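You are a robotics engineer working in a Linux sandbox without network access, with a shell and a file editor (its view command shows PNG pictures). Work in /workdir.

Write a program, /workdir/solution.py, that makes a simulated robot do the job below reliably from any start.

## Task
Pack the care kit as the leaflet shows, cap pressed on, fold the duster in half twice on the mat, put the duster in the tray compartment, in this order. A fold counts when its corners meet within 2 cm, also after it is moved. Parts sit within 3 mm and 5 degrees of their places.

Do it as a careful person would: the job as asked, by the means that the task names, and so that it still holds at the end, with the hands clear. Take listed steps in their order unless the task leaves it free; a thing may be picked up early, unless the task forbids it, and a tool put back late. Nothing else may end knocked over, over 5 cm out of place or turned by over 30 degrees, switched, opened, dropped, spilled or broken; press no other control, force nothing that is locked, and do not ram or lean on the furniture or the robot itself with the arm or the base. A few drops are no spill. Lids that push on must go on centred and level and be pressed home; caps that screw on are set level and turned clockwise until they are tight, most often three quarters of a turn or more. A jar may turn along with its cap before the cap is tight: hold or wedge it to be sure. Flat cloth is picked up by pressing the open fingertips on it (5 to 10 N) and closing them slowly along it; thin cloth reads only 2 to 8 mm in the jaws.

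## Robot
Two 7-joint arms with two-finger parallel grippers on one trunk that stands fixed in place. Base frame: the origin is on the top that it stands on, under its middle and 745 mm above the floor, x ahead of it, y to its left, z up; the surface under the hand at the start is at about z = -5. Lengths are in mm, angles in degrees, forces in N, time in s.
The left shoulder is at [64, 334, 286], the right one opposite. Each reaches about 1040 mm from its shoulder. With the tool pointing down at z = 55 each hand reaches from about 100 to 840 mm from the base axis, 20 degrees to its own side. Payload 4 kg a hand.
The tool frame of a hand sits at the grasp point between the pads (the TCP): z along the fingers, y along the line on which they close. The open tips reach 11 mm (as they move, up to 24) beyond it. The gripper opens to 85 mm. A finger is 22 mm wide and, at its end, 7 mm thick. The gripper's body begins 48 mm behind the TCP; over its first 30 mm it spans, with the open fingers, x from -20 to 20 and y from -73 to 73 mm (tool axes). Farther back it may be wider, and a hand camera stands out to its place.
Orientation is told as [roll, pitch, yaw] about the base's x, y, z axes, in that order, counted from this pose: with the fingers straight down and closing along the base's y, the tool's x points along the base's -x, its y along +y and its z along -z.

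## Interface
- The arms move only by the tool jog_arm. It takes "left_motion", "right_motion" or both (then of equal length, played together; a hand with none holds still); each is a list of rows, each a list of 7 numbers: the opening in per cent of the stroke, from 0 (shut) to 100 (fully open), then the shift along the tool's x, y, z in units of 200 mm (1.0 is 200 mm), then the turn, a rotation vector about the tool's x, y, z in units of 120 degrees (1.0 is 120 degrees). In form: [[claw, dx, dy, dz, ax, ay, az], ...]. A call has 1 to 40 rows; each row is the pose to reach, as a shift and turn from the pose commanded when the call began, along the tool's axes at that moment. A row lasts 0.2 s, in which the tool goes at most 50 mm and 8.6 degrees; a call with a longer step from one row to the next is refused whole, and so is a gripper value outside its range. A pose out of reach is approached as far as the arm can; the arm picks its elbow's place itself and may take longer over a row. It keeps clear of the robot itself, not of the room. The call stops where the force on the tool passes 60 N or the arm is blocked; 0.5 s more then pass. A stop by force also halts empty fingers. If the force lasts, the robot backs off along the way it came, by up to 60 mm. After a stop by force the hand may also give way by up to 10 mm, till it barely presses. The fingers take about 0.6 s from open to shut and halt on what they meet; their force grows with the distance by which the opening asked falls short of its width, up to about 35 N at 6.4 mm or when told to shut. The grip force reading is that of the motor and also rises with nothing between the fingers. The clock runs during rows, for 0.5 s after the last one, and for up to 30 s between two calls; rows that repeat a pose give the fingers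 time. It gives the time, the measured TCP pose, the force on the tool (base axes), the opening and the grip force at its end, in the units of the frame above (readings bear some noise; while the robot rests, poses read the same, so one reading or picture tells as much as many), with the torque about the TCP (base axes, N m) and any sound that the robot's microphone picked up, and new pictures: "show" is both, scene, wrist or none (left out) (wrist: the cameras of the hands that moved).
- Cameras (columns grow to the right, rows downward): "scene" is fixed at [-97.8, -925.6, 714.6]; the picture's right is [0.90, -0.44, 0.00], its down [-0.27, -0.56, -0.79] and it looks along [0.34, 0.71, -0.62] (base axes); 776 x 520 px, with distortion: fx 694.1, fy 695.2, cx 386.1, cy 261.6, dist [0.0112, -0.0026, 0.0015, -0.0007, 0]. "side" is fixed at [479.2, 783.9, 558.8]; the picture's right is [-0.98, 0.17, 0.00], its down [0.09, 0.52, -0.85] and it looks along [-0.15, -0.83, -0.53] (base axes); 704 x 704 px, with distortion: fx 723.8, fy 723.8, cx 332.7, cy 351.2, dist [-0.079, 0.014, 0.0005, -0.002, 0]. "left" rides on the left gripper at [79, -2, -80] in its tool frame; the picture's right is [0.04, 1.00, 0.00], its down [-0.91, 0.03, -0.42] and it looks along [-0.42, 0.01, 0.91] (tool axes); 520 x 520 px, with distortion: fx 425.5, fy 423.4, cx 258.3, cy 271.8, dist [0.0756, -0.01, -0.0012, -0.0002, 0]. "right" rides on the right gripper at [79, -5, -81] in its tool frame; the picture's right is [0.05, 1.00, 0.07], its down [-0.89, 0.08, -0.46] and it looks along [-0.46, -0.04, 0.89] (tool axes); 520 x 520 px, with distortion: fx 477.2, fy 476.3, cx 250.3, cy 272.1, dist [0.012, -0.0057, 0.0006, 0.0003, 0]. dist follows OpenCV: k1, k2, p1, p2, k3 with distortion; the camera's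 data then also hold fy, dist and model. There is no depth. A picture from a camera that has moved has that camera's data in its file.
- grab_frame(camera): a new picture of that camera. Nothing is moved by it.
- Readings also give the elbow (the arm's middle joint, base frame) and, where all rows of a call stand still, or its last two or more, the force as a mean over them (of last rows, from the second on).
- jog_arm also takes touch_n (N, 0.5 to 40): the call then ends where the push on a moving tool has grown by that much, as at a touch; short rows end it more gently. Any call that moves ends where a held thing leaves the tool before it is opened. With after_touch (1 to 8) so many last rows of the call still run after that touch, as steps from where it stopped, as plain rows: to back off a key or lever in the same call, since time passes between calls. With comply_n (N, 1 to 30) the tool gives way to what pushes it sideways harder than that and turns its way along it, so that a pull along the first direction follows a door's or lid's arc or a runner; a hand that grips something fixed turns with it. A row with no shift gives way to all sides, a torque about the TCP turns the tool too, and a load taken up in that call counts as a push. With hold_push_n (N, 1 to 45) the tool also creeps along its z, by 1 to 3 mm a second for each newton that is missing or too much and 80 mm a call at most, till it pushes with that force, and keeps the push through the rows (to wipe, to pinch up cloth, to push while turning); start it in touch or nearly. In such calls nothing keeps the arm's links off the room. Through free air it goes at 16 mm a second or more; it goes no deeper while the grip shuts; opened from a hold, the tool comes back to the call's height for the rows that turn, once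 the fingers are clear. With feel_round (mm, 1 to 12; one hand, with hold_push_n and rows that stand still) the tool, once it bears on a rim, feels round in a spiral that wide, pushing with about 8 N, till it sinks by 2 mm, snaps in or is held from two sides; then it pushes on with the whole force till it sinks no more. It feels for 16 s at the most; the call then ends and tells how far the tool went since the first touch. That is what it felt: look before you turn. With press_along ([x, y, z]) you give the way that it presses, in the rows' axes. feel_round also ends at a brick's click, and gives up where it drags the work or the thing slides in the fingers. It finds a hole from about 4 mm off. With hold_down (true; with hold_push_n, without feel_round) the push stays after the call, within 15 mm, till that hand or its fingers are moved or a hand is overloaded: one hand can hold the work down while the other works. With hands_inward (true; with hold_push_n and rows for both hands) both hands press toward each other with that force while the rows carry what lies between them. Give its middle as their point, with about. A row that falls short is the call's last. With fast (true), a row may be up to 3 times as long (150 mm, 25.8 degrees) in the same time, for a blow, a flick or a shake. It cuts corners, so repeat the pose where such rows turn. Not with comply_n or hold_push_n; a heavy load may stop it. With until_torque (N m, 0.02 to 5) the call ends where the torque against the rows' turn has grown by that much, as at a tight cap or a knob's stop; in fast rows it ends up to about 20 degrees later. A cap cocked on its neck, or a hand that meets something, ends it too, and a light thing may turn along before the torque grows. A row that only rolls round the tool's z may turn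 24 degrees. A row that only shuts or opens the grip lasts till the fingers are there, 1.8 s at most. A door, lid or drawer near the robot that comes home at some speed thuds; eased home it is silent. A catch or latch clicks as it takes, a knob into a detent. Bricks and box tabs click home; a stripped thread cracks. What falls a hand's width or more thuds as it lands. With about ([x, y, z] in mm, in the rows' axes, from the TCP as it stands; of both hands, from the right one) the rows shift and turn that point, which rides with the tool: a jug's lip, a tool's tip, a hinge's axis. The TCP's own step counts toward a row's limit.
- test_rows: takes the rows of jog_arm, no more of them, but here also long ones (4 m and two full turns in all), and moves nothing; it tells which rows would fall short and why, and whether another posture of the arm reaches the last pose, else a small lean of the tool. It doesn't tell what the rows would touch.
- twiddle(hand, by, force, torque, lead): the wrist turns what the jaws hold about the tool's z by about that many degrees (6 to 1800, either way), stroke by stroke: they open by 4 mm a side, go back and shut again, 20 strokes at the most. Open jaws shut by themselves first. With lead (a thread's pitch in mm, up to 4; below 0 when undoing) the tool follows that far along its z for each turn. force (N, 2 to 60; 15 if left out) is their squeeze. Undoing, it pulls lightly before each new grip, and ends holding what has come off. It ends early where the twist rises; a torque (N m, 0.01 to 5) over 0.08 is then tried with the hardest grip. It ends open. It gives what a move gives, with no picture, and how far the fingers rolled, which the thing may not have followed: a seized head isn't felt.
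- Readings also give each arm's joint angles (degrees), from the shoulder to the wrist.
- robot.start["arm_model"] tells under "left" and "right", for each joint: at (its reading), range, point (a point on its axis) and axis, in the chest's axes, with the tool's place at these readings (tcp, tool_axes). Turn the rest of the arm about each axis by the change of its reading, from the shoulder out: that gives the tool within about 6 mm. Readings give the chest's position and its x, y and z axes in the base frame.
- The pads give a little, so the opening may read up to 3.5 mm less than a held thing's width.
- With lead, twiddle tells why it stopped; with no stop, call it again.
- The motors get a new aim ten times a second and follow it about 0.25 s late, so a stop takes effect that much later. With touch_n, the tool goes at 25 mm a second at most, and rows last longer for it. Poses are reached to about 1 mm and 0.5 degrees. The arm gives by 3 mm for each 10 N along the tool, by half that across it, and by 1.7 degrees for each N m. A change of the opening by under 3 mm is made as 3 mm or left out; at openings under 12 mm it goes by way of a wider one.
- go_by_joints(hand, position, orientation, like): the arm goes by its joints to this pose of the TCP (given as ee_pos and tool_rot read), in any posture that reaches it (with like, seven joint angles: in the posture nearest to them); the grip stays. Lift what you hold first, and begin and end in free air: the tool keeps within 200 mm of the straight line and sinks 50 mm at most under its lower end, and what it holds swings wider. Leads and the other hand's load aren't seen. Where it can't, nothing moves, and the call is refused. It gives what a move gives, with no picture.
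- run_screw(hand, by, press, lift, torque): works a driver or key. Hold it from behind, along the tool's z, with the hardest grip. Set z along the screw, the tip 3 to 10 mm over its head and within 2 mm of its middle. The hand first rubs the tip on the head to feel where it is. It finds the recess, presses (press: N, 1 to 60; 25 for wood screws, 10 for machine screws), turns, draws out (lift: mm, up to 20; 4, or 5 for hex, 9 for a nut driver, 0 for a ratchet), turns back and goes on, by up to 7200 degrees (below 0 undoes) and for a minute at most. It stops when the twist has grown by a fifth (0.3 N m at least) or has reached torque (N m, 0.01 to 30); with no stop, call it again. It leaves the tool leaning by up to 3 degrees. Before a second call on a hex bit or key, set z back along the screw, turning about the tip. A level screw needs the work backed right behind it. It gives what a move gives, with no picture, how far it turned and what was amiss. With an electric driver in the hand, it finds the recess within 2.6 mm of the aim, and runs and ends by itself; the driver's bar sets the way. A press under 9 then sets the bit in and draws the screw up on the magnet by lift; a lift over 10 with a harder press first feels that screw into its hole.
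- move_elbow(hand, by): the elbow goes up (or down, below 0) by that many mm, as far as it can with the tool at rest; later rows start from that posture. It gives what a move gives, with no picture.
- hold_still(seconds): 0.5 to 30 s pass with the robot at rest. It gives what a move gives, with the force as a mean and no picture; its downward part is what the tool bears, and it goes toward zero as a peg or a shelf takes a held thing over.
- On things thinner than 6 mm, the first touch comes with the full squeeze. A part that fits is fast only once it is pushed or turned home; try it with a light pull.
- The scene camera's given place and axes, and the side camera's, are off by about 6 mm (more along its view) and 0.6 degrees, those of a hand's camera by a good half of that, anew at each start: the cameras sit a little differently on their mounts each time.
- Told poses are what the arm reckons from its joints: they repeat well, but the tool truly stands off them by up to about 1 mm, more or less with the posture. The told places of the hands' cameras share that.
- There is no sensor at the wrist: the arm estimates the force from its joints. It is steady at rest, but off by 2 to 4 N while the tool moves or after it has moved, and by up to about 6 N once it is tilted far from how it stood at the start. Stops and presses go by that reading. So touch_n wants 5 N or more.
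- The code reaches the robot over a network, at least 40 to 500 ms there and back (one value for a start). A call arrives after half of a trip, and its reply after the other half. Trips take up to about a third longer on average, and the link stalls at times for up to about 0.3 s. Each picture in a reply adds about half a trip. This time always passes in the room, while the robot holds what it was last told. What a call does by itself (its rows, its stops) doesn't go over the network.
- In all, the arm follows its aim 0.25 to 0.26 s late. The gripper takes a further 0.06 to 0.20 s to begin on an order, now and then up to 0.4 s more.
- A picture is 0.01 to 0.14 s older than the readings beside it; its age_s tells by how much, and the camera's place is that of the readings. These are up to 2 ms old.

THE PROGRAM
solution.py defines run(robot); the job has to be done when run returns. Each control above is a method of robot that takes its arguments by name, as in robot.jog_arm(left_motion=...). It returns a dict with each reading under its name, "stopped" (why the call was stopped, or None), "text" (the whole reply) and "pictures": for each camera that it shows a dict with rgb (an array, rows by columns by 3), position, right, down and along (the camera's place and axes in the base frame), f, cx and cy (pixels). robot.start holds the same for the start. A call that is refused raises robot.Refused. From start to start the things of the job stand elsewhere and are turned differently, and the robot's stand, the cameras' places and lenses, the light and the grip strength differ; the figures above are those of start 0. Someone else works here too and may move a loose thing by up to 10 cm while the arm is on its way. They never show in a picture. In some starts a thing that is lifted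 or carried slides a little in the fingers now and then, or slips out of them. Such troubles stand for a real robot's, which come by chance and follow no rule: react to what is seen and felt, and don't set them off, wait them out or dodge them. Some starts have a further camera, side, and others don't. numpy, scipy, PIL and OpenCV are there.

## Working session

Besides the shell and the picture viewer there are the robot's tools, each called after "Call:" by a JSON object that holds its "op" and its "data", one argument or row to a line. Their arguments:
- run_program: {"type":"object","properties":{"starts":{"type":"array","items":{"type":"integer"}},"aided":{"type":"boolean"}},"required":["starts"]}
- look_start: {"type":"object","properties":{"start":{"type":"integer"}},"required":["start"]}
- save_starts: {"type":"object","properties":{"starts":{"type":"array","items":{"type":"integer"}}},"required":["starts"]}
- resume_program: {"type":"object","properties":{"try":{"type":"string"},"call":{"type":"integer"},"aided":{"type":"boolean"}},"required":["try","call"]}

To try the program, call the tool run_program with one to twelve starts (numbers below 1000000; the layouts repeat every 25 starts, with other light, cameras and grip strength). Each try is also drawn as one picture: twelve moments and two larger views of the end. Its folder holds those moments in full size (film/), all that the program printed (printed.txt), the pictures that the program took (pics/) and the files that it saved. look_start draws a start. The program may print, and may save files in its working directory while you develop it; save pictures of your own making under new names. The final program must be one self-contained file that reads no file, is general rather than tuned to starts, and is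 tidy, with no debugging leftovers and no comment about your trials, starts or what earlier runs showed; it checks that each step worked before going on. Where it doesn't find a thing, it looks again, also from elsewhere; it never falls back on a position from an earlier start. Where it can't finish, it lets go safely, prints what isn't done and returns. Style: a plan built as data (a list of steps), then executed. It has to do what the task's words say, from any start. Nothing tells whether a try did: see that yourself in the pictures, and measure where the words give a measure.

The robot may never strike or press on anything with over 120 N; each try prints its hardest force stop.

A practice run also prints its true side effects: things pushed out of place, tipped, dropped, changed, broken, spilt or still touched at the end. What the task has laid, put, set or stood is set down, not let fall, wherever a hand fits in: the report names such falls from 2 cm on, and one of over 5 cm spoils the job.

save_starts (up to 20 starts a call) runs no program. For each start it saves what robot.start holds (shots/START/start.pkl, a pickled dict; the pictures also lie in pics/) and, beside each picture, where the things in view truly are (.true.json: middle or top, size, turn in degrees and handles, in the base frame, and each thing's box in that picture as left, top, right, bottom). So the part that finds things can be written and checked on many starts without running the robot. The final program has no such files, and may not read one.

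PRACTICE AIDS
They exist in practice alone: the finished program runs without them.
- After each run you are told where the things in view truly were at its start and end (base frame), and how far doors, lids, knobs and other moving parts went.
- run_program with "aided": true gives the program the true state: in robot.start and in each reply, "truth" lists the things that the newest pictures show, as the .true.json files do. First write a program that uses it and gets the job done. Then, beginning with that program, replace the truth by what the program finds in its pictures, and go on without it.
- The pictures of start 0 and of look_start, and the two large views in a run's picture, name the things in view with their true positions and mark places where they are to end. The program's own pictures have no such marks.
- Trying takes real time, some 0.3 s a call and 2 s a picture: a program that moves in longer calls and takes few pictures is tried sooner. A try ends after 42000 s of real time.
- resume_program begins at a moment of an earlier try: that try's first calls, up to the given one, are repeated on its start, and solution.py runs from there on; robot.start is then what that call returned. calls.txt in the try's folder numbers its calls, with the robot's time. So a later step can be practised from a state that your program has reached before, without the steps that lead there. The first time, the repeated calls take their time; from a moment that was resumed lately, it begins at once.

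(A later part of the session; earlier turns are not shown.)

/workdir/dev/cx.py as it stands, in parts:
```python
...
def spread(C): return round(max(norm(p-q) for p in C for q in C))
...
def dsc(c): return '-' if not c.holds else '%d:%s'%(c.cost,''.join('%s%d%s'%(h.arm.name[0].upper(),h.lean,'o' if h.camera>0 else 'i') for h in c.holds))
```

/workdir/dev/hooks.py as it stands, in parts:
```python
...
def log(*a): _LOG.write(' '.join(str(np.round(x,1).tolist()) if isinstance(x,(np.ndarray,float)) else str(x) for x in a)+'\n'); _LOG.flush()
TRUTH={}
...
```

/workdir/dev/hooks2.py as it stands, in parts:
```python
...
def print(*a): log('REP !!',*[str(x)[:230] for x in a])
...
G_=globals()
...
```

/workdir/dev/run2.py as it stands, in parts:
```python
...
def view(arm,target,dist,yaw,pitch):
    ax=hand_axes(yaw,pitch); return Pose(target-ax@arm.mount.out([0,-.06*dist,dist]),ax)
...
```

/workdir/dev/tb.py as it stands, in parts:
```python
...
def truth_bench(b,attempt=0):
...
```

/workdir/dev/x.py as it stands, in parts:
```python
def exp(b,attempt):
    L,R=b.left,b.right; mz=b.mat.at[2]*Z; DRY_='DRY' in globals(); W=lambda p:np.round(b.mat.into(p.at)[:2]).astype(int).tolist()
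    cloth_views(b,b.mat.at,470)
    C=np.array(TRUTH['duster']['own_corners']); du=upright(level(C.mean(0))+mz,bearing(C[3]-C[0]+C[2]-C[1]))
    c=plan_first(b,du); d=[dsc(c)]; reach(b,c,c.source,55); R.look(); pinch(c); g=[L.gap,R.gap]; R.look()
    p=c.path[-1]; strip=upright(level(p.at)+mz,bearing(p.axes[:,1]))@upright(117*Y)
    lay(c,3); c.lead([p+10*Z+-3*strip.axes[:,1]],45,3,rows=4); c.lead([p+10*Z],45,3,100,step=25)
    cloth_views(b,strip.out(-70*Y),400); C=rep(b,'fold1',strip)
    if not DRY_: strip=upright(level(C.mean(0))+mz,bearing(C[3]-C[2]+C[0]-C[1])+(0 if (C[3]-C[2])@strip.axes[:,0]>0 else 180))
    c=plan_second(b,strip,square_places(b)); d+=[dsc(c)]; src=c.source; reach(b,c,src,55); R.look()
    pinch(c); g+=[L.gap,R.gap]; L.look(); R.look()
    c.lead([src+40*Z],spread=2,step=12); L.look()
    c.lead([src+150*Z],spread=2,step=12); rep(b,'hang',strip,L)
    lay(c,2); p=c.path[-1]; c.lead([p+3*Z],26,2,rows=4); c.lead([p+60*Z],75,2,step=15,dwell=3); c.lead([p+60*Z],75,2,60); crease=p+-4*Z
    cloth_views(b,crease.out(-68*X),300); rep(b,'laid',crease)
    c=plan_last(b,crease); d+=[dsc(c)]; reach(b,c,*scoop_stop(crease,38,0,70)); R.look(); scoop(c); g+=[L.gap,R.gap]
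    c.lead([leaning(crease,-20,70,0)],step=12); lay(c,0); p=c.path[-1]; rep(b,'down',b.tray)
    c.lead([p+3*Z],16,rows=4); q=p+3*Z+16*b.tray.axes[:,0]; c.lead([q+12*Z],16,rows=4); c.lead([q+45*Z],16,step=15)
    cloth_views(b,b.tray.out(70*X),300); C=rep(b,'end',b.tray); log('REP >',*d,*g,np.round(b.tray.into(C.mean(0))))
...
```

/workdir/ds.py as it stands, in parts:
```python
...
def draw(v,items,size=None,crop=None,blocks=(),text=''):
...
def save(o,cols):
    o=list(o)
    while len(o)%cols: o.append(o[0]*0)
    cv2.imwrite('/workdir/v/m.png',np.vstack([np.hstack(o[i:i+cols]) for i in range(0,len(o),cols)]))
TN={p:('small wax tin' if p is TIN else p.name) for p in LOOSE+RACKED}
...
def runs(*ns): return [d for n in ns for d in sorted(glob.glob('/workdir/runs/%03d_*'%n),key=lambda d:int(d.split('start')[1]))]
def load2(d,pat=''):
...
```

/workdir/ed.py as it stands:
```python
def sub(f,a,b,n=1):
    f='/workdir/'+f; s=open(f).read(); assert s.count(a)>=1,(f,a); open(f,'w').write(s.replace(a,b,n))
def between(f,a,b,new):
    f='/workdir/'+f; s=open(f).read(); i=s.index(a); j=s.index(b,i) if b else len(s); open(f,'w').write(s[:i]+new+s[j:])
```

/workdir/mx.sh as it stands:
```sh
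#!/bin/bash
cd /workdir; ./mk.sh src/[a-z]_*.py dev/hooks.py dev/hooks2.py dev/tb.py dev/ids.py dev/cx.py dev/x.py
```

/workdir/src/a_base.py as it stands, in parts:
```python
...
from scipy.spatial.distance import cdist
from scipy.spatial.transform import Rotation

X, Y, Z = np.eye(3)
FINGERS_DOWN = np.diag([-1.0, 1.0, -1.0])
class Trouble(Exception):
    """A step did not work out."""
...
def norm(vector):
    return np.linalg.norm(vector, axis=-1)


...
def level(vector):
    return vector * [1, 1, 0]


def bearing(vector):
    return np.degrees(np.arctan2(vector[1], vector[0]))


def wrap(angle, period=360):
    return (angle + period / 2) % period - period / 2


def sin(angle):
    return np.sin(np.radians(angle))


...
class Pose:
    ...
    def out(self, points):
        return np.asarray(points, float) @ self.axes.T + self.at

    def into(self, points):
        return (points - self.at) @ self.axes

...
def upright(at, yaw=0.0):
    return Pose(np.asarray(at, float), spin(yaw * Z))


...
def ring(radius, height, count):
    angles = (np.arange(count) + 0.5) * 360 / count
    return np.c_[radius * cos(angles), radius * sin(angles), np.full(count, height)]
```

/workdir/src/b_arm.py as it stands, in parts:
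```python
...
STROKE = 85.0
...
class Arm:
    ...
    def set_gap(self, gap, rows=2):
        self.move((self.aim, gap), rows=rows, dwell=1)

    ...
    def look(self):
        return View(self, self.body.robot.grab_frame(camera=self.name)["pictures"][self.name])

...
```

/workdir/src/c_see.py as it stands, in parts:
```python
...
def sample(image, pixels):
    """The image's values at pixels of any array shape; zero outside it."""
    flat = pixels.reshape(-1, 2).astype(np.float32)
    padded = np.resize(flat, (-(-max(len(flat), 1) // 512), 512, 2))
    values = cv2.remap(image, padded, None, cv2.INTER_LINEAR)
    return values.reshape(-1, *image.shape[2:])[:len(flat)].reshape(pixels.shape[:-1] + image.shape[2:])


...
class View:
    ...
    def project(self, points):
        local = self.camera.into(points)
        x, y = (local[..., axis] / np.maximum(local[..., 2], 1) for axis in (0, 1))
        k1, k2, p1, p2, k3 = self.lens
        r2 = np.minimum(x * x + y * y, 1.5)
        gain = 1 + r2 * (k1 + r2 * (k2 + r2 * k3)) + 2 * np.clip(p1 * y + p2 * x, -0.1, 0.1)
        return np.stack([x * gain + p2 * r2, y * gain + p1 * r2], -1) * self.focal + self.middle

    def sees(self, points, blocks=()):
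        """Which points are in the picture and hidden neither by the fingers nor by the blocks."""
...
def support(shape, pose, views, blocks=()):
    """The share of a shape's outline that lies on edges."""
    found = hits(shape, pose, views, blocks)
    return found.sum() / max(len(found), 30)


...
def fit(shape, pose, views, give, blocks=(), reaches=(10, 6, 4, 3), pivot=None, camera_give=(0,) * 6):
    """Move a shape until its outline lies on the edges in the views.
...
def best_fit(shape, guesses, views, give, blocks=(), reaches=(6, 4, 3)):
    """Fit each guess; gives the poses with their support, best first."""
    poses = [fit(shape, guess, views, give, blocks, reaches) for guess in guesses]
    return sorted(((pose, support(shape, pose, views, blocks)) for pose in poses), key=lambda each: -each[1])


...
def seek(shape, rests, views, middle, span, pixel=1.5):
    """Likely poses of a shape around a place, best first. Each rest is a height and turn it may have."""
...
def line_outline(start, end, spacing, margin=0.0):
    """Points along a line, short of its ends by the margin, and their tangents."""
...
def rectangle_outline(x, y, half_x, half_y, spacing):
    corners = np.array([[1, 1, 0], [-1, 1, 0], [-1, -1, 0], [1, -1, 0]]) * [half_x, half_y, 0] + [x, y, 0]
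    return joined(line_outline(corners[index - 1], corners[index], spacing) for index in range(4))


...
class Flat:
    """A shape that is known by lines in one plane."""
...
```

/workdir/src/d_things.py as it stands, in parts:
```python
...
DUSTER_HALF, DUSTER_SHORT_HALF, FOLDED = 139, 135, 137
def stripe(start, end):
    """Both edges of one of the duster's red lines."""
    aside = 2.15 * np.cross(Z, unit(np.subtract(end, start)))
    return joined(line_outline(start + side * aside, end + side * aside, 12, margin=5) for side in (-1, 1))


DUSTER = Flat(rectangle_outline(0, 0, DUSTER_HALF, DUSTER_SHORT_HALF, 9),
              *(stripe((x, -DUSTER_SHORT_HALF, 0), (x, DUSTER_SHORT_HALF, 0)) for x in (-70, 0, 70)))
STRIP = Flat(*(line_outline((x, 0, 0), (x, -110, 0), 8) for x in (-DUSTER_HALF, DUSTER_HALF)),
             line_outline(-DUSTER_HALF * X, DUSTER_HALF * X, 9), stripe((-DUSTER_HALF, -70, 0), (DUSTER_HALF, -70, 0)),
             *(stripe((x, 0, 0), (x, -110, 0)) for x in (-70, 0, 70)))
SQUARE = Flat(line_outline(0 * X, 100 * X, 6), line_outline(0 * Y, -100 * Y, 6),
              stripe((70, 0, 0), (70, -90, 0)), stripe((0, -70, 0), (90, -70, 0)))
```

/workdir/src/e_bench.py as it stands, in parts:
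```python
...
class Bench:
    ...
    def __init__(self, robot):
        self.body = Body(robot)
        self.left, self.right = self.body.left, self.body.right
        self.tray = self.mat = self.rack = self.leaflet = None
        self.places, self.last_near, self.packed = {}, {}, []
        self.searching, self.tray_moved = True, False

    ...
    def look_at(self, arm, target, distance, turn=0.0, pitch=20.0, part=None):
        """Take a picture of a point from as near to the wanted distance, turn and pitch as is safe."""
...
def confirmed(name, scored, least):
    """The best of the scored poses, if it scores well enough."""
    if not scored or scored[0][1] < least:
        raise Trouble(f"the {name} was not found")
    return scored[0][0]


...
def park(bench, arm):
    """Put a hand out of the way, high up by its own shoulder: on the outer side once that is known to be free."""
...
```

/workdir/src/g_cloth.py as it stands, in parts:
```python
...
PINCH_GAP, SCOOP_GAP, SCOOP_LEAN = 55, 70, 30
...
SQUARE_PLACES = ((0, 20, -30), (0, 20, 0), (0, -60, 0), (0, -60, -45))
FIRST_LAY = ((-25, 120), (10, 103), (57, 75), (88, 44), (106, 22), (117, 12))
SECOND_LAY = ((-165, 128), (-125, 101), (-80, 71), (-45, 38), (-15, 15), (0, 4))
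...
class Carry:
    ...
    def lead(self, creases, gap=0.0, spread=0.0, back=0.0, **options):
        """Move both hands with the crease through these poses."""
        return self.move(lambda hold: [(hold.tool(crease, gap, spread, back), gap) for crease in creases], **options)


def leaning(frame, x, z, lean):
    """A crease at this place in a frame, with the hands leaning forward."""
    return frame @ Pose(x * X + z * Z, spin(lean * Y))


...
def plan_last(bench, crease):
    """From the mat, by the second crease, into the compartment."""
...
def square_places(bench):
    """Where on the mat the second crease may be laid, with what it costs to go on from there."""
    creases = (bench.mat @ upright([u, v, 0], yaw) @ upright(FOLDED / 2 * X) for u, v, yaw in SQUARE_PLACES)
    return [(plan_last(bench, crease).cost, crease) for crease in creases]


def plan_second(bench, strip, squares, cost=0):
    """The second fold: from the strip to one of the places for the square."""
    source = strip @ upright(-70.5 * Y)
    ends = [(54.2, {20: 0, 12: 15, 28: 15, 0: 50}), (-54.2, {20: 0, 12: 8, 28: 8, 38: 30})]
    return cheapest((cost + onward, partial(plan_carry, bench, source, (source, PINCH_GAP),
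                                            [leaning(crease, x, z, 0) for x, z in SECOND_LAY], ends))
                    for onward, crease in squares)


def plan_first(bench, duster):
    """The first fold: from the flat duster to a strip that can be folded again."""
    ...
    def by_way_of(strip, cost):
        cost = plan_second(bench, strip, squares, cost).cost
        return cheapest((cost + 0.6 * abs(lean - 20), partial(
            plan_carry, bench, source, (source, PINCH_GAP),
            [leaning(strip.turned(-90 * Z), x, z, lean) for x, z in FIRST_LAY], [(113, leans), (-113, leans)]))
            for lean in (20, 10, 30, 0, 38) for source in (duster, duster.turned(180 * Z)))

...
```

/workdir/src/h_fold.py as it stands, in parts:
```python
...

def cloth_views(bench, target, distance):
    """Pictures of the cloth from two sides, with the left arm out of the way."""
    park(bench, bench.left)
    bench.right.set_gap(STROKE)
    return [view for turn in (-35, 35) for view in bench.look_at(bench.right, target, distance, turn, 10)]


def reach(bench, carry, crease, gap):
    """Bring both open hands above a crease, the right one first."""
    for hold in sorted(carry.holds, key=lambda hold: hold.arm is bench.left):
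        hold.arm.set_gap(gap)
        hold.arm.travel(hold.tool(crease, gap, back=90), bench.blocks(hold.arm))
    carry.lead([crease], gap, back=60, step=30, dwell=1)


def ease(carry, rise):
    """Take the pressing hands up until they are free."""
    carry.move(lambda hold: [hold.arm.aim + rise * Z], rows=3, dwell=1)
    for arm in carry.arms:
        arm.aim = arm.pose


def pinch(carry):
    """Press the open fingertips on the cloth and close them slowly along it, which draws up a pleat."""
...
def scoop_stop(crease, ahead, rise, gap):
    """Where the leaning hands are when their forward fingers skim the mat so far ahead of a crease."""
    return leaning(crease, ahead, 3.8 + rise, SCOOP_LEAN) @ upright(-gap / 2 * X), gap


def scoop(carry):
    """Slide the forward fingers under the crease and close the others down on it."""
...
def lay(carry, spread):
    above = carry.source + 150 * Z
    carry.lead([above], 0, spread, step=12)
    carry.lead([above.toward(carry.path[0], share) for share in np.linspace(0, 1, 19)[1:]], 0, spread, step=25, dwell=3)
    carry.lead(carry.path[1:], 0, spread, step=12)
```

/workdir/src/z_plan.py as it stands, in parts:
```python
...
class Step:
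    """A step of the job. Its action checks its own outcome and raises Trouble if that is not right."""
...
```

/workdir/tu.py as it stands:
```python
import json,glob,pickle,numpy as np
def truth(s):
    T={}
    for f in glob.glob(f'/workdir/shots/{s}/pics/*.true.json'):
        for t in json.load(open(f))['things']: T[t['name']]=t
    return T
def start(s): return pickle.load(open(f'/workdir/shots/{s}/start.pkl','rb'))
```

View /workdir/v/m.png

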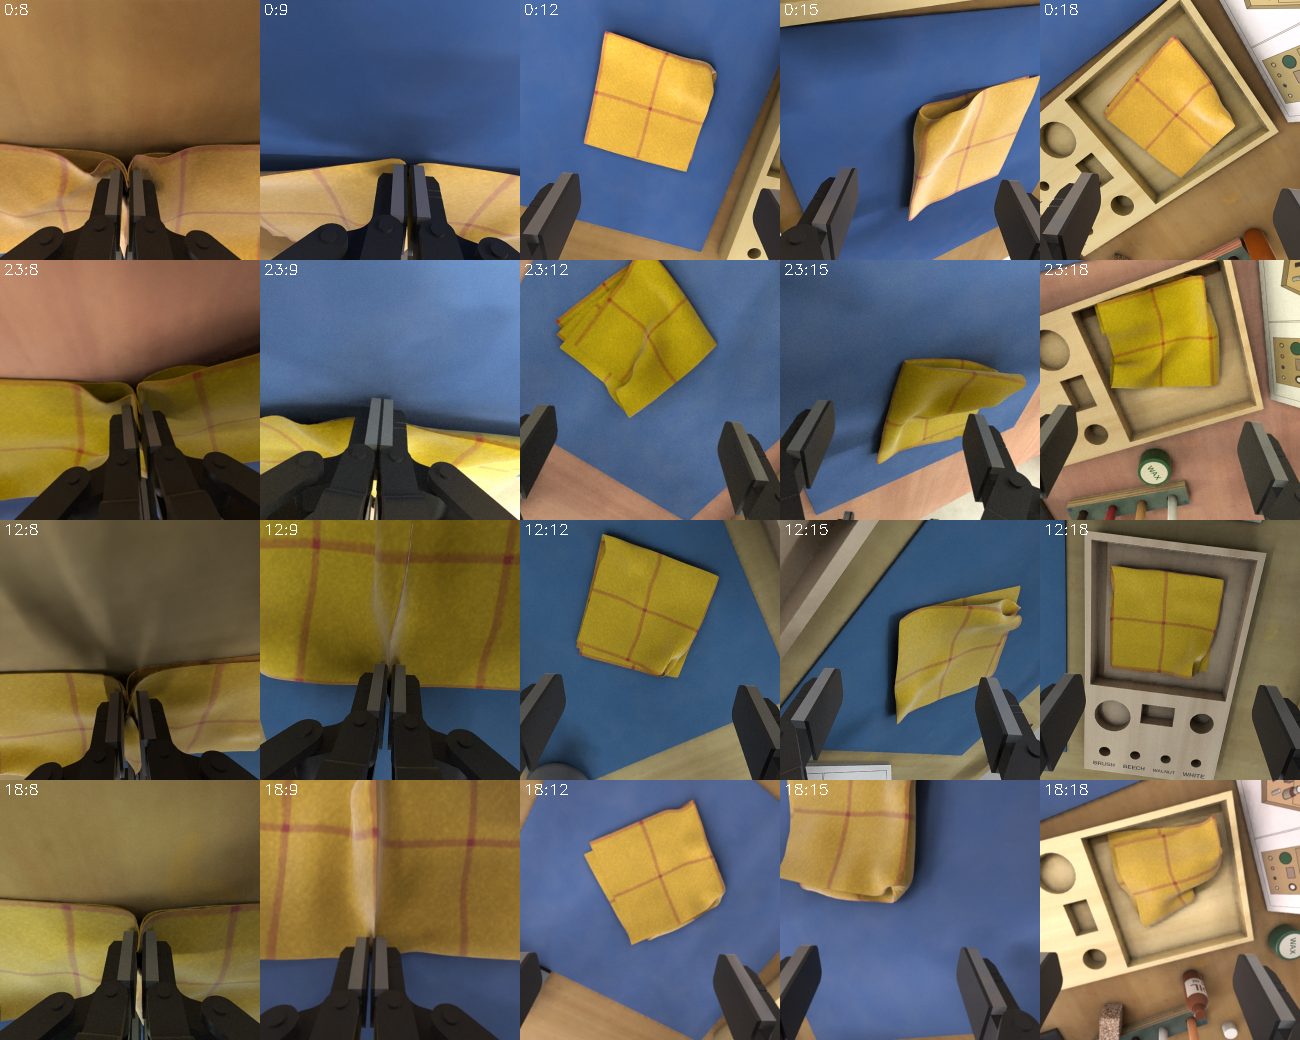

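```bash
cd /workdir && cat ds.py | cut -c1-220 | tail -n +3; python3 - <<'E'
from ed import *
f='src/d_things.py'
s=open(f).read()
s=s[:s.index('SQUARE = Flat(')]+'''SQUARE = Flat(line_outline(0 * X, 100 * X, 6), line_outline(0 * Y, -100 * Y, 6),
              stripe((70, 0, 0), (70, -90, 0)), stripe((0, -70, 0), (90, -70, 0)))
BOUNDS = Flat(rectangle_outline(FOLDED / 2, -FOLDED / 2, FOLDED / 2, FOLDED / 2, 8), (SQUARE.points, SQUARE.tangents))


'''
open(f,'w').write(s)
sub('src/g_cloth.py',"FIRST_LAY = ((-25, 120),","FIRST_LAY = ((-40, 138), (-32, 124),")
E
```

```text
np.set_printoptions(precision=2,suppress=True,linewidth=170)
class FA:
    def __init__(s): s.camera_error=upright(np.zeros(3)); s.name='right'
RUNS=sorted(glob.glob('/workdir/runs/032_*'),key=lambda d:int(d.split('start')[1]))
def load(d,cal=True,only=None):
    a=FA(); o=[]; T={}
    if cal: a.camera_error=Pose(*pickle.load(open(d+'/cal.pkl','rb'))['cam'])
    for e in pickle.load(open(d+'/data.pkl','rb')):
        T={**T,**{t['name']:t for t in e['truth'] or []}}
        if e['hand']!='right' or (only and not e['tag'].startswith(only)): continue
        r=e['reply']; a.pose=Pose(np.array(r['right_ee_pos']),Rotation.from_euler('xyz',r['right_tool_rot'],degrees=True).as_matrix()@FINGERS_DOWN); a.gap=r['right_finger_gap']
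        v=View(a,{**e['pic'],'rgb':cv2.imdecode(e['pic']['rgb'],1)}); v.tag=e['tag']; v.T=T; v.e=e; o.append(v)
    return o
def ttray(T): t=T['wooden tray']; return upright([*t['centre'][:2],t['foot_top_z'][1]],t['yaw']+90)
def tpose(T,n): t=T[n]; return upright([*t['centre'][:2],t['foot_top_z'][0]],t['yaw'])
def draw(v,items,size=None,crop=None,blocks=(),text=''):
    im=v.rgb[...,::-1].copy(); k=1; o=np.zeros(2)
    if crop is not None:
        c=v.project(crop[0]); r=crop[1]*v.focal[0]/norm(v.camera.at-crop[0]); k=size/2/r; o=c-r
    elif size: k=size/520
    size=size or 520
    im=cv2.warpAffine(im,np.array([[k,0,-k*o[0]],[0,k,-k*o[1]]]),(size,size),flags=cv2.INTER_CUBIC); im=np.clip(im*min(2,230/max(1,np.percentile(im,99))),0,255).astype(np.uint8)
    for j,(shape,pose) in enumerate(items):
        P=shape.outline(pose.into(v.camera.at))[0]; P=pose.out(P); P=P[v.sees(P,blocks)]
        for p in (v.project(P)-o)*k: cv2.circle(im,tuple((p*8).astype(int)),8,[(255,0,255),(0,255,0),(255,255,0),(0,0,255)][j%4],-1,cv2.LINE_AA,3)
    cv2.putText(im,text,(2,12),0,.42,(0,0,255),1); return im
def save(o,cols):
    o=list(o)
    while len(o)%cols: o.append(o[0]*0)
    cv2.imwrite('/workdir/v/m.png',np.vstack([np.hstack(o[i:i+cols]) for i in range(0,len(o),cols)]))
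TN={p:('small wax tin' if p is TIN else p.name) for p in LOOSE+RACKED}
from tu import truth
def fbench(d):
    b=Bench.__new__(Bench); b.body=Body.__new__(Body); b.body.left=b.left=FA(); b.body.right=b.right=FA()
    b.left.shoulder=np.array([60,330,286.]); b.right.shoulder=np.array([60,-330,286.])
    b.tray=Pose(*pickle.load(open(d+'/cal.pkl','rb'))['tray']); b.mat=b.rack=b.leaflet=None; b.places={}; b.packed=[]
    return b
def runs(*ns): return [d for n in ns for d in sorted(glob.glob('/workdir/runs/%03d_*'%n),key=lambda d:int(d.split('start')[1]))]
def load2(d,pat=''):
    import re; o=[]; T={}
    for e in pickle.load(open(d+'/data.pkl','rb')):
        T={**T,**{t['name']:t for t in e['truth'] or []}}
        if not re.search(pat,e['tag']): continue
        a=FA(); h=a.name=e['hand']; a.camera_error=Pose(*e['cam']); r=e['reply']
        a.pose=Pose(np.array(r[h+'_ee_pos']),Rotation.from_euler('xyz',r[h+'_tool_rot'],degrees=True).as_matrix()@FINGERS_DOWN); a.gap=r[h+'_finger_gap']
        v=View(a,{**e['pic'],'rgb':cv2.imdecode(e['pic']['rgb'],1)}); v.tag=e['tag']; v.T=T; v.n=e['n']; v.e=e; o.append(v)
    return o
def step_at(d,n):
    S=pickle.load(open(d+'/states.pkl','rb')); k=[k for k in S if S[k]['n']<n][-1]; return k,S[k]
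def sbench(s):
    b=Bench.__new__(Bench); b.body=Body.__new__(Body); b.body.left=b.left=FA(); b.body.right=b.right=FA()
    b.left.shoulder=np.array([60,330,286.]); b.right.shoulder=np.array([60,-330,286.]); N={p.name:p for p in TN}
    for k in('tray','mat','rack','leaflet'): setattr(b,k,s[k] and Pose(*s[k]))
    b.places={N[k]:Pose(*v) for k,v in s['places'].items()}; b.packed=[N[k] for k in s['packed']]; b.last_near={}; return b
```

```bash
cd /workdir && python3 - <<'E'
from ed import *
sub('src/d_things.py','''BOUNDS = Flat(rectangle_outline(FOLDED / 2, -FOLDED / 2, FOLDED / 2, FOLDED / 2, 8), (SQUARE.points, SQUARE.tangents))
''','')
sub('src/h_fold.py','''def reach(''','''def locate_cloth(name, shape, guess, views, span, turn):
    """The pose of the cloth's upper face, so far from a guess and turned from it so far at most."""
    rests = [upright(guess.at[2] * Z, guess.yaw + each) for each in range(-turn, turn + 1, 2)]
    guesses = [guess] + seek(shape, rests, views, guess.at, span + 200, 2)[:8]
    guesses = [each for each in guesses if norm(each.at - guess.at) < span]
    return confirmed(name, best_fit(shape, guesses, views, (8, 8, 0, 0, 0, 4), reaches=(4, 3, 3)), 0.3)


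def crease_of(hem, views, half):
    """The crease opposite a hem, where the blue mat shows beside it. Both have x along them and y toward the hem."""
    grid = np.stack(np.meshgrid(np.arange(-half, half + 1, 5), np.arange(-90, -190, -0.5), [0]), -1)[:, :, 0]
    points = hem.out(grid)
    blue = np.any([view.sees(points) & (sample(view.soft, view.project(points)) @ (Z - X) > 0) for view in views], 0)
    edge = grid[blue.argmax(0), np.arange(grid.shape[1])][blue.any(0)]
    if len(edge) < 10:
        raise Trouble("the crease of the duster does not show")
    slope, height = siegelslopes(edge[:, 1], edge[:, 0])
    return hem @ upright(height * Y, bearing([1, slope]))


def corners_apart(hem, crease, half):
    """How far the corners of a hem are from those that the crease brings under them."""
    corners = np.outer([-half, half], X)
    under = crease.into(hem.out(corners - 2 * DUSTER_HALF * Y)) * [1, -1, 1]
    return norm(crease.out(under) - hem.out(corners)).max()


def reach(''')
sub('src/a_base.py','''import Rotation
''','''import Rotation
from scipy.stats import siegelslopes
''')
E
cat > t16.py <<'E'
exec(open('ds.py').read())
import time,sys
def loc(shape,g,V,span,turn):
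    t=time.time()
    try: p=locate_cloth('x',shape,g,V,span,turn)
    except Trouble: return g,'NF'
    return p,'%.2f'%support(shape,p,V)
I=lambda a:str(np.round(a).astype(int).tolist()).replace(' ','')
o=[]
for d in runs(*eval(sys.argv[1])):
    V=load2(d,'cloth_views'); T=V[0].T; mat=upright(T['mat']['top'],T['mat']['yaw']+90); K=lambda i:np.array(V[i].T['duster']['own_corners'])
    p,s=loc(DUSTER,mat+Z,V[:2],130,40); C=K(1); r=[d[-7:],s,np.round(p.into(C.mean(0))[:2],1),'%.1f'%wrap(bearing(C[3]-C[0]+C[2]-C[1])-p.yaw)]
    C=K(3); m=level(C.mean(0))+(mat.at[2]+1)*Z; g=upright(m,bearing(m-V[3].T['duster']['centre'])-90)
    p,s=loc(STRIP,g,V[2:4],130,30); c=crease_of(p,V[2:4],125); r+=['|',s,I(p.into(C)[:,:2]),'w%.1f'%-p.into(c.at)[1],'apart',round(corners_apart(p,c,139))]; o+=[draw(V[2],[(STRIP,p)],250,(p.out(-70*Y),170))]
    for j in (5,7):
        C=K(j); m=level(C.mean(0))+(mat.at[2]+(4,8)[j>5])*Z; g=upright(m,bearing(V[j].T['duster']['centre']-m)+45)
        p,s=loc(SQUARE,g,V[j-1:j+1],130,30); r+=['|',s,I(p.into(C)[:,:2])]; o+=[draw(V[j],[(SQUARE,p)],250,(p.out([70,-70,0]),120))]
        if j==5:
            h=p@upright(-68*Y,90)
            try: c=crease_of(h,V[4:6],55); r+=['w%.1f'%-h.into(c.at)[1],round(corners_apart(h,c,68))]
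            except Trouble: pass
    print(*r)
save(o,6)
E
python3 t16.py '(40,)'
```

```text
_start0 0.68 [-3.3 -0.9] -0.2 | 0.63 [[140,-2],[-138,-2],[-141,-2],[137,-1]] w136.8 apart 6 | 0.61 [[7,-1],[0,0],[-1,-1],[1,-4]] w139.8 8 | 0.52 [[11,12],[-1,4],[-2,1],[0,8]]
_start3 0.35 [ 1.7 -7.3] -0.2 | 0.39 [[145,-5],[-134,-8],[-132,-8],[145,-21]] w132.2 apart 27 | 0.39 [[-26,26],[-50,3],[-47,2],[-47,-39]] w90.0 98 | 0.43 [[62,67],[16,64],[11,63],[23,51]]
_start6 0.49 [-73.5  -2.9] 0.3 | 0.55 [[67,-4],[-211,-7],[-213,-42],[65,-38]] w138.5 apart 1 | 0.36 [[44,-78],[39,-99],[-34,-6],[152,-119]] w95.0 105 | 0.38 [[110,-49],[109,-43],[-10,-4],[9,-41]]
start12 0.60 [-0.3 -1. ] 0.2 | 0.49 [[-150,-5],[129,3],[140,-8],[-139,-3]] w138.7 apart 10 | 0.49 [[-14,-8],[-6,-2],[1,0],[1,-2]] w133.5 11 | 0.56 [[-6,-3],[-3,0],[8,1],[-4,-3]]
start18 0.62 [ 0.8 -2.1] 0.2 | 0.53 [[143,-3],[-136,-1],[-143,-2],[135,-2]] w135.0 apart 12 | 0.43 [[11,48],[13,73],[0,63],[1,48]] w121.8 197 | 0.42 [[129,-20],[109,-31],[104,-16],[116,-25]]
start23 0.49 [ 0.6 -6. ] -0.2 | 0.58 [[136,-4],[-137,-5],[-141,-6],[133,-37]] w136.6 apart 9 | 0.32 [[7,-1],[8,-34],[-9,-27],[-1,-14]] w141.1 8 | 0.58 [[74,-4],[39,-5],[33,-4],[53,-5]]
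```

```bash
cd /workdir && python3 - <<'E'
from ed import *
f='src/d_things.py'
s=open(f).read()
s=s[:s.index('DUSTER = Flat(')]+'''class Face(Flat):
    """The upper face of the duster: its hems and lines, and spots within the squares between the lines."""

    def __init__(self, name, xs, ys, *outlines):
        super().__init__(*outlines)
        self.name = name
        self.spots = np.vstack([ring(20, 0, 4) + middle for middle in product(xs, ys, [0])])

    def cover(self, pose, views):
        """The share of its spots that are as yellow as the best of them."""
        points = pose.out(self.spots)
        colours = np.vstack([sample(view.soft, view.project(points))[view.sees(points)] for view in views]) + 15
        yellow = np.log(colours[:, 1] / colours[:, 2])
        return np.mean(yellow > np.quantile(yellow, 0.75) - 0.25) if len(yellow) else 0


DUSTER = Face("open duster", (-105, -35, 35, 105), (-105, -35, 35, 105),
              rectangle_outline(0, 0, DUSTER_HALF, DUSTER_SHORT_HALF, 9),
              *(stripe((x, -DUSTER_SHORT_HALF, 0), (x, DUSTER_SHORT_HALF, 0)) for x in (-70, 0, 70)))
STRIP = Face("duster folded once", (-105, -35, 35, 105), (-35, -100),
             *(line_outline((x, 0, 0), (x, -110, 0), 8) for x in (-DUSTER_HALF, DUSTER_HALF)),
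             line_outline(-DUSTER_HALF * X, DUSTER_HALF * X, 9), stripe((-DUSTER_HALF, -70, 0), (DUSTER_HALF, -70, 0)),
             *(stripe((x, 0, 0), (x, -110, 0)) for x in (-70, 0, 70)))
SQUARE = Face("duster folded twice", (35, 100), (-35, -100),
              line_outline(0 * X, 100 * X, 6), line_outline(0 * Y, -100 * Y, 6),
              stripe((70, 0, 0), (70, -90, 0)), stripe((0, -70, 0), (90, -70, 0)))


'''
open(f,'w').write(s)
f='src/g_cloth.py'
sub(f,'''def plan_second(bench, strip, squares, cost=0):''','''def plan_second(bench, strip, width, squares, cost=0):''')
sub(f,'''    source = strip @ upright(-70.5 * Y)
    ends = [(54.2, {20: 0, 12: 15, 28: 15, 0: 50}), (-54.2, {20: 0, 12: 8, 28: 8, 38: 30})]''','''    source = strip @ upright(-(width / 2 + 1) * Y)
    ends = [(width / 2 - 15, {20: 0, 12: 15, 28: 15, 0: 50}), (15 - width / 2, {20: 0, 12: 8, 28: 8, 38: 30})]''')
sub(f,"plan_second(bench, strip, squares, cost).cost","plan_second(bench, strip, FOLDED, squares, cost).cost")
sub('src/e_bench.py',"self.tray = self.mat = self.rack = self.leaflet = None","self.tray = self.mat = self.rack = self.leaflet = self.cloth = None")
f='src/h_fold.py'
s=open(f).read()
s=s[:s.index('def cloth_views')]+'''def find_cloth(bench, face, distance):
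    """Look from two sides for the cloth's upper face, round where it should be. Gives the views."""
    park(bench, bench.left)
    bench.right.set_gap(STROKE)
    for farther in (0, 170):
        middle = bench.cloth.out(face.spots.mean(0))
        views = [view for turn in (-35, 35) for view in bench.look_at(bench.right, middle, distance + farther, turn, 10)]
        rests = [upright(bench.cloth.at[2] * Z, bench.cloth.yaw + turn) for turn in range(-40, 41, 2)]
        guesses = [bench.cloth] + seek(face, rests, views, middle, 350, 2)[:12] if views else []
        guesses = [guess for guess in guesses if face.cover(guess, views) > 0.8]
        for pose, score in best_fit(face, guesses[:5], views, (8, 8, 0, 0, 0, 4), reaches=(4, 3, 3)):
            if score > 0.3:
                bench.cloth = pose
                return views
    raise Trouble(f"the {face.name} was not found")


'''+s[s.index('def crease_of'):]
s=s.replace('''    for hold in sorted(carry.holds''','''    if not carry.holds:
        raise Trouble("the duster is out of the hands' reach")
    for hold in sorted(carry.holds''')
s=s.replace('''def ease(''','''def check_unmoved(bench, face):
    """See from near by that the cloth still lies where it was found."""
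    views = [bench.right.look()]
    pose = fit(face, bench.cloth, views, (3, 3, 2, 0, 0, 1), reaches=(8, 5, 3), pivot=bench.cloth.into(bench.right.pose.at))
    if support(face, pose, views) < 0.2:
        raise Trouble("the duster has been moved")


def ease(''')
s+='''def on_mat(bench, pose):
    return upright(level(pose.at) + bench.mat.at[2] * Z, bearing(pose.axes[:, 1]) - 90)


def fold_first(bench, attempt):
    bench.cloth = bench.mat + Z
    find_cloth(bench, DUSTER, 470)
    carry = plan_first(bench, on_mat(bench, bench.cloth))
    reach(bench, carry, carry.source, PINCH_GAP)
    check_unmoved(bench, DUSTER)
    pinch(carry)
    lay(carry, 3)
    end = on_mat(bench, carry.path[-1])
    carry.lead([carry.path[-1] + end.axes @ [3, 0, 10]], 45, 3, rows=4)
    carry.lead([carry.path[-1] + 10 * Z], 45, 3, back=100, step=25)
    bench.cloth = end @ upright([-FIRST_LAY[-1][0], 0, 1], 90)


def fold_second(bench, attempt):
    views = find_cloth(bench, STRIP, 400)
    crease = crease_of(bench.cloth, views, 125)
    width = norm(crease_of(bench.cloth, views, 45).at - bench.cloth.at)
    carry = plan_second(bench, on_mat(bench, bench.cloth), width, square_places(bench))
    reach(bench, carry, carry.source, PINCH_GAP)
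    check_unmoved(bench, STRIP)
    pinch(carry)
    lay(carry, 2)
    carry.lead([carry.path[-1] + 3 * Z], 26, 2, rows=4)
    carry.lead([carry.path[-1] + 60 * Z], 75, 2, step=15, dwell=3)
    carry.lead([carry.path[-1] + 60 * Z], 75, 2, back=60)
    bench.cloth = on_mat(bench, carry.path[-1]) @ upright([-115, FOLDED / 2, 4])


def stow(bench, attempt):
    find_cloth(bench, SQUARE, 300)
    crease = on_mat(bench, bench.cloth @ upright([115, -FOLDED / 2, 0]))
    carry = plan_last(bench, crease)
    reach(bench, carry, *scoop_stop(crease, 38, 0, SCOOP_GAP))
    check_unmoved(bench, SQUARE)
    scoop(carry)
    carry.lead([leaning(crease, -20, 70, 0)], step=12)
    lay(carry, 0)
    end = on_mat(bench, carry.path[-1])
    carry.lead([carry.path[-1] + end.axes @ shift for shift in ([0, 0, 3], [16, 0, 15], [16, 0, 48])], 16, rows=4)
    bench.cloth = end @ upright([-115, FOLDED / 2, 8])


def check_stowed(bench, attempt):
    find_cloth(bench, SQUARE, 300)


'''
open(f,'w').write(s)
E
cat > dev/x.py <<'E'
I_=lambda a:str(np.round(a).astype(int).tolist()).replace(' ','')
TC=lambda:np.array(TRUTH['duster']['own_corners'])
def cloth_bench(b,attempt=0):
    G_['B_']=b; keep=b.tray,b.mat,b.leaflet; truth_bench(b); b.packed=list(TN)
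    if keep[0] is not None: b.tray,b.mat,b.leaflet=keep
def wrapf(name,post=None,pre=None):
    g=G_[name]
    def w(*a,**k):
        x=pre(*a) if pre else None; r=g(*a,**k)
        if post: post(x,r,*a)
        return r
    G_[name]=w
def _fc(guess,V,b,face,d):
    C=TC(); p=b.cloth; D=p.into(C)[:,:2]; s='%.2f'%support(face,p,V); top=round(TRUTH['duster']['top_z']-b.mat.at[2]); off=I_([*guess.into(p.at)[:2],wrap(p.yaw-guess.yaw)])
    if face is DUSTER: log('TR flat',s,D.mean(0))
    elif face is STRIP: c=crease_of(p,V,125); log('REP > strip',s,off,I_(D),'top',top,'w%.0f dx%.0f'%(norm(c.at-p.at),-278*sin(c.yaw-p.yaw)))
    else: log('REP > square',spread(C),s,off,I_(D),'top',top)
def _gp(x,r,c):
    log('REP > grip',dsc(c),*[h.arm.gap for h in c.holds])
    for h in c.holds: h.arm.look()
if 'DRY' in G_:
    def find_cloth(b,f,d): park(b,b.left); b.look_at(b.right,b.cloth.at,d)
    crease_of=lambda h,v,n:h@upright(-137*Y); check_unmoved=lambda *a:0; find_furniture=lambda *a:0
else: wrapf('find_cloth',_fc,lambda b,*a:b.cloth)
wrapf('pinch',_gp); wrapf('scoop',_gp)
PLAN=[Step('f',find_furniture),Step('t',cloth_bench),*(Step(f.__name__,f,(),2) for f in(fold_first,fold_second,stow,check_stowed))]
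E
./mx.sh; python3 dry.py '(0,12,21)'
cat > t16.py <<'E'
exec(open('ds.py').read())
for d in runs(40):
    V=load2(d,'cloth_views'); T=V[0].T; z=T['mat']['top'][2]; r=[]
    C=np.array(V[1].T['duster']['own_corners']); p=upright(level(C.mean(0))+(z+1)*Z,bearing(C[3]-C[0])); r+=[DUSTER.cover(q,V[:2]) for q in(p,p@upright(70*X))]
    for f,j,a in((STRIP,3,90),(SQUARE,5,45),(SQUARE,7,45)):
        C=np.array(V[j].T['duster']['own_corners']); m=level(C.mean(0))+(z+3)*Z; p=upright(m,bearing(V[j].T['duster']['centre']-m)+a); r+=[f.cover(q,V[j-1:j+1]) for q in(p,p@upright(70*Y))]
    print(d[-7:],np.round(r,2))
E
python3 t16.py
```

```text
0 slack 6.3 [] 
12 slack 3.9 [] 
21 slack 3.6 [] 
_start0 [1.   0.77 1.   0.51 1.   0.5  0.91 0.5 ]
_start3 [1.   0.79 0.95 0.5  0.84 0.61 0.88 0.53]
_start6 [1.   0.75 0.55 0.5  0.44 0.37 0.44 0.44]
start12 [1.   0.79 1.   0.5  0.97 0.57 0.94 0.5 ]
start18 [1.   0.77 1.   0.5  1.   0.52 0.81 0.6 ]
start23 [1.   0.82 1.   0.51 0.91 0.54 0.66 0.39]
```

```bash
cd /workdir && python3 - <<'E'
from ed import *
between('src/h_fold.py','        guesses = [guess for guess in guesses if face.cover','    raise Trouble(f"the {face.name} was not','''        guesses = [guess for guess in guesses if face.cover(guess, views) > 0.7]
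        scored = best_fit(face, guesses[:6], views, (8, 8, 0, 0, 0, 4), reaches=(4, 3, 3))
        if scored and scored[0][1] > 0.3:
            bench.cloth = max(scored, key=lambda each: each[1] + face.cover(each[0], views))[0]
            return views
''')
E
sed -n '/^def find_cloth/,/^def crease_of/p' src/h_fold.py | tail -10; ./mx.sh; python3 dry.py '(0,)'
```

```text
        guesses = [bench.cloth] + seek(face, rests, views, middle, 350, 2)[:12] if views else []
        guesses = [guess for guess in guesses if face.cover(guess, views) > 0.7]
        scored = best_fit(face, guesses[:6], views, (8, 8, 0, 0, 0, 4), reaches=(4, 3, 3))
        if scored and scored[0][1] > 0.3:
            bench.cloth = max(scored, key=lambda each: each[1] + face.cover(each[0], views))[0]
            return views
    raise Trouble(f"the {face.name} was not found")


def crease_of(hem, views, half):
0 slack 6.3 [] 
```

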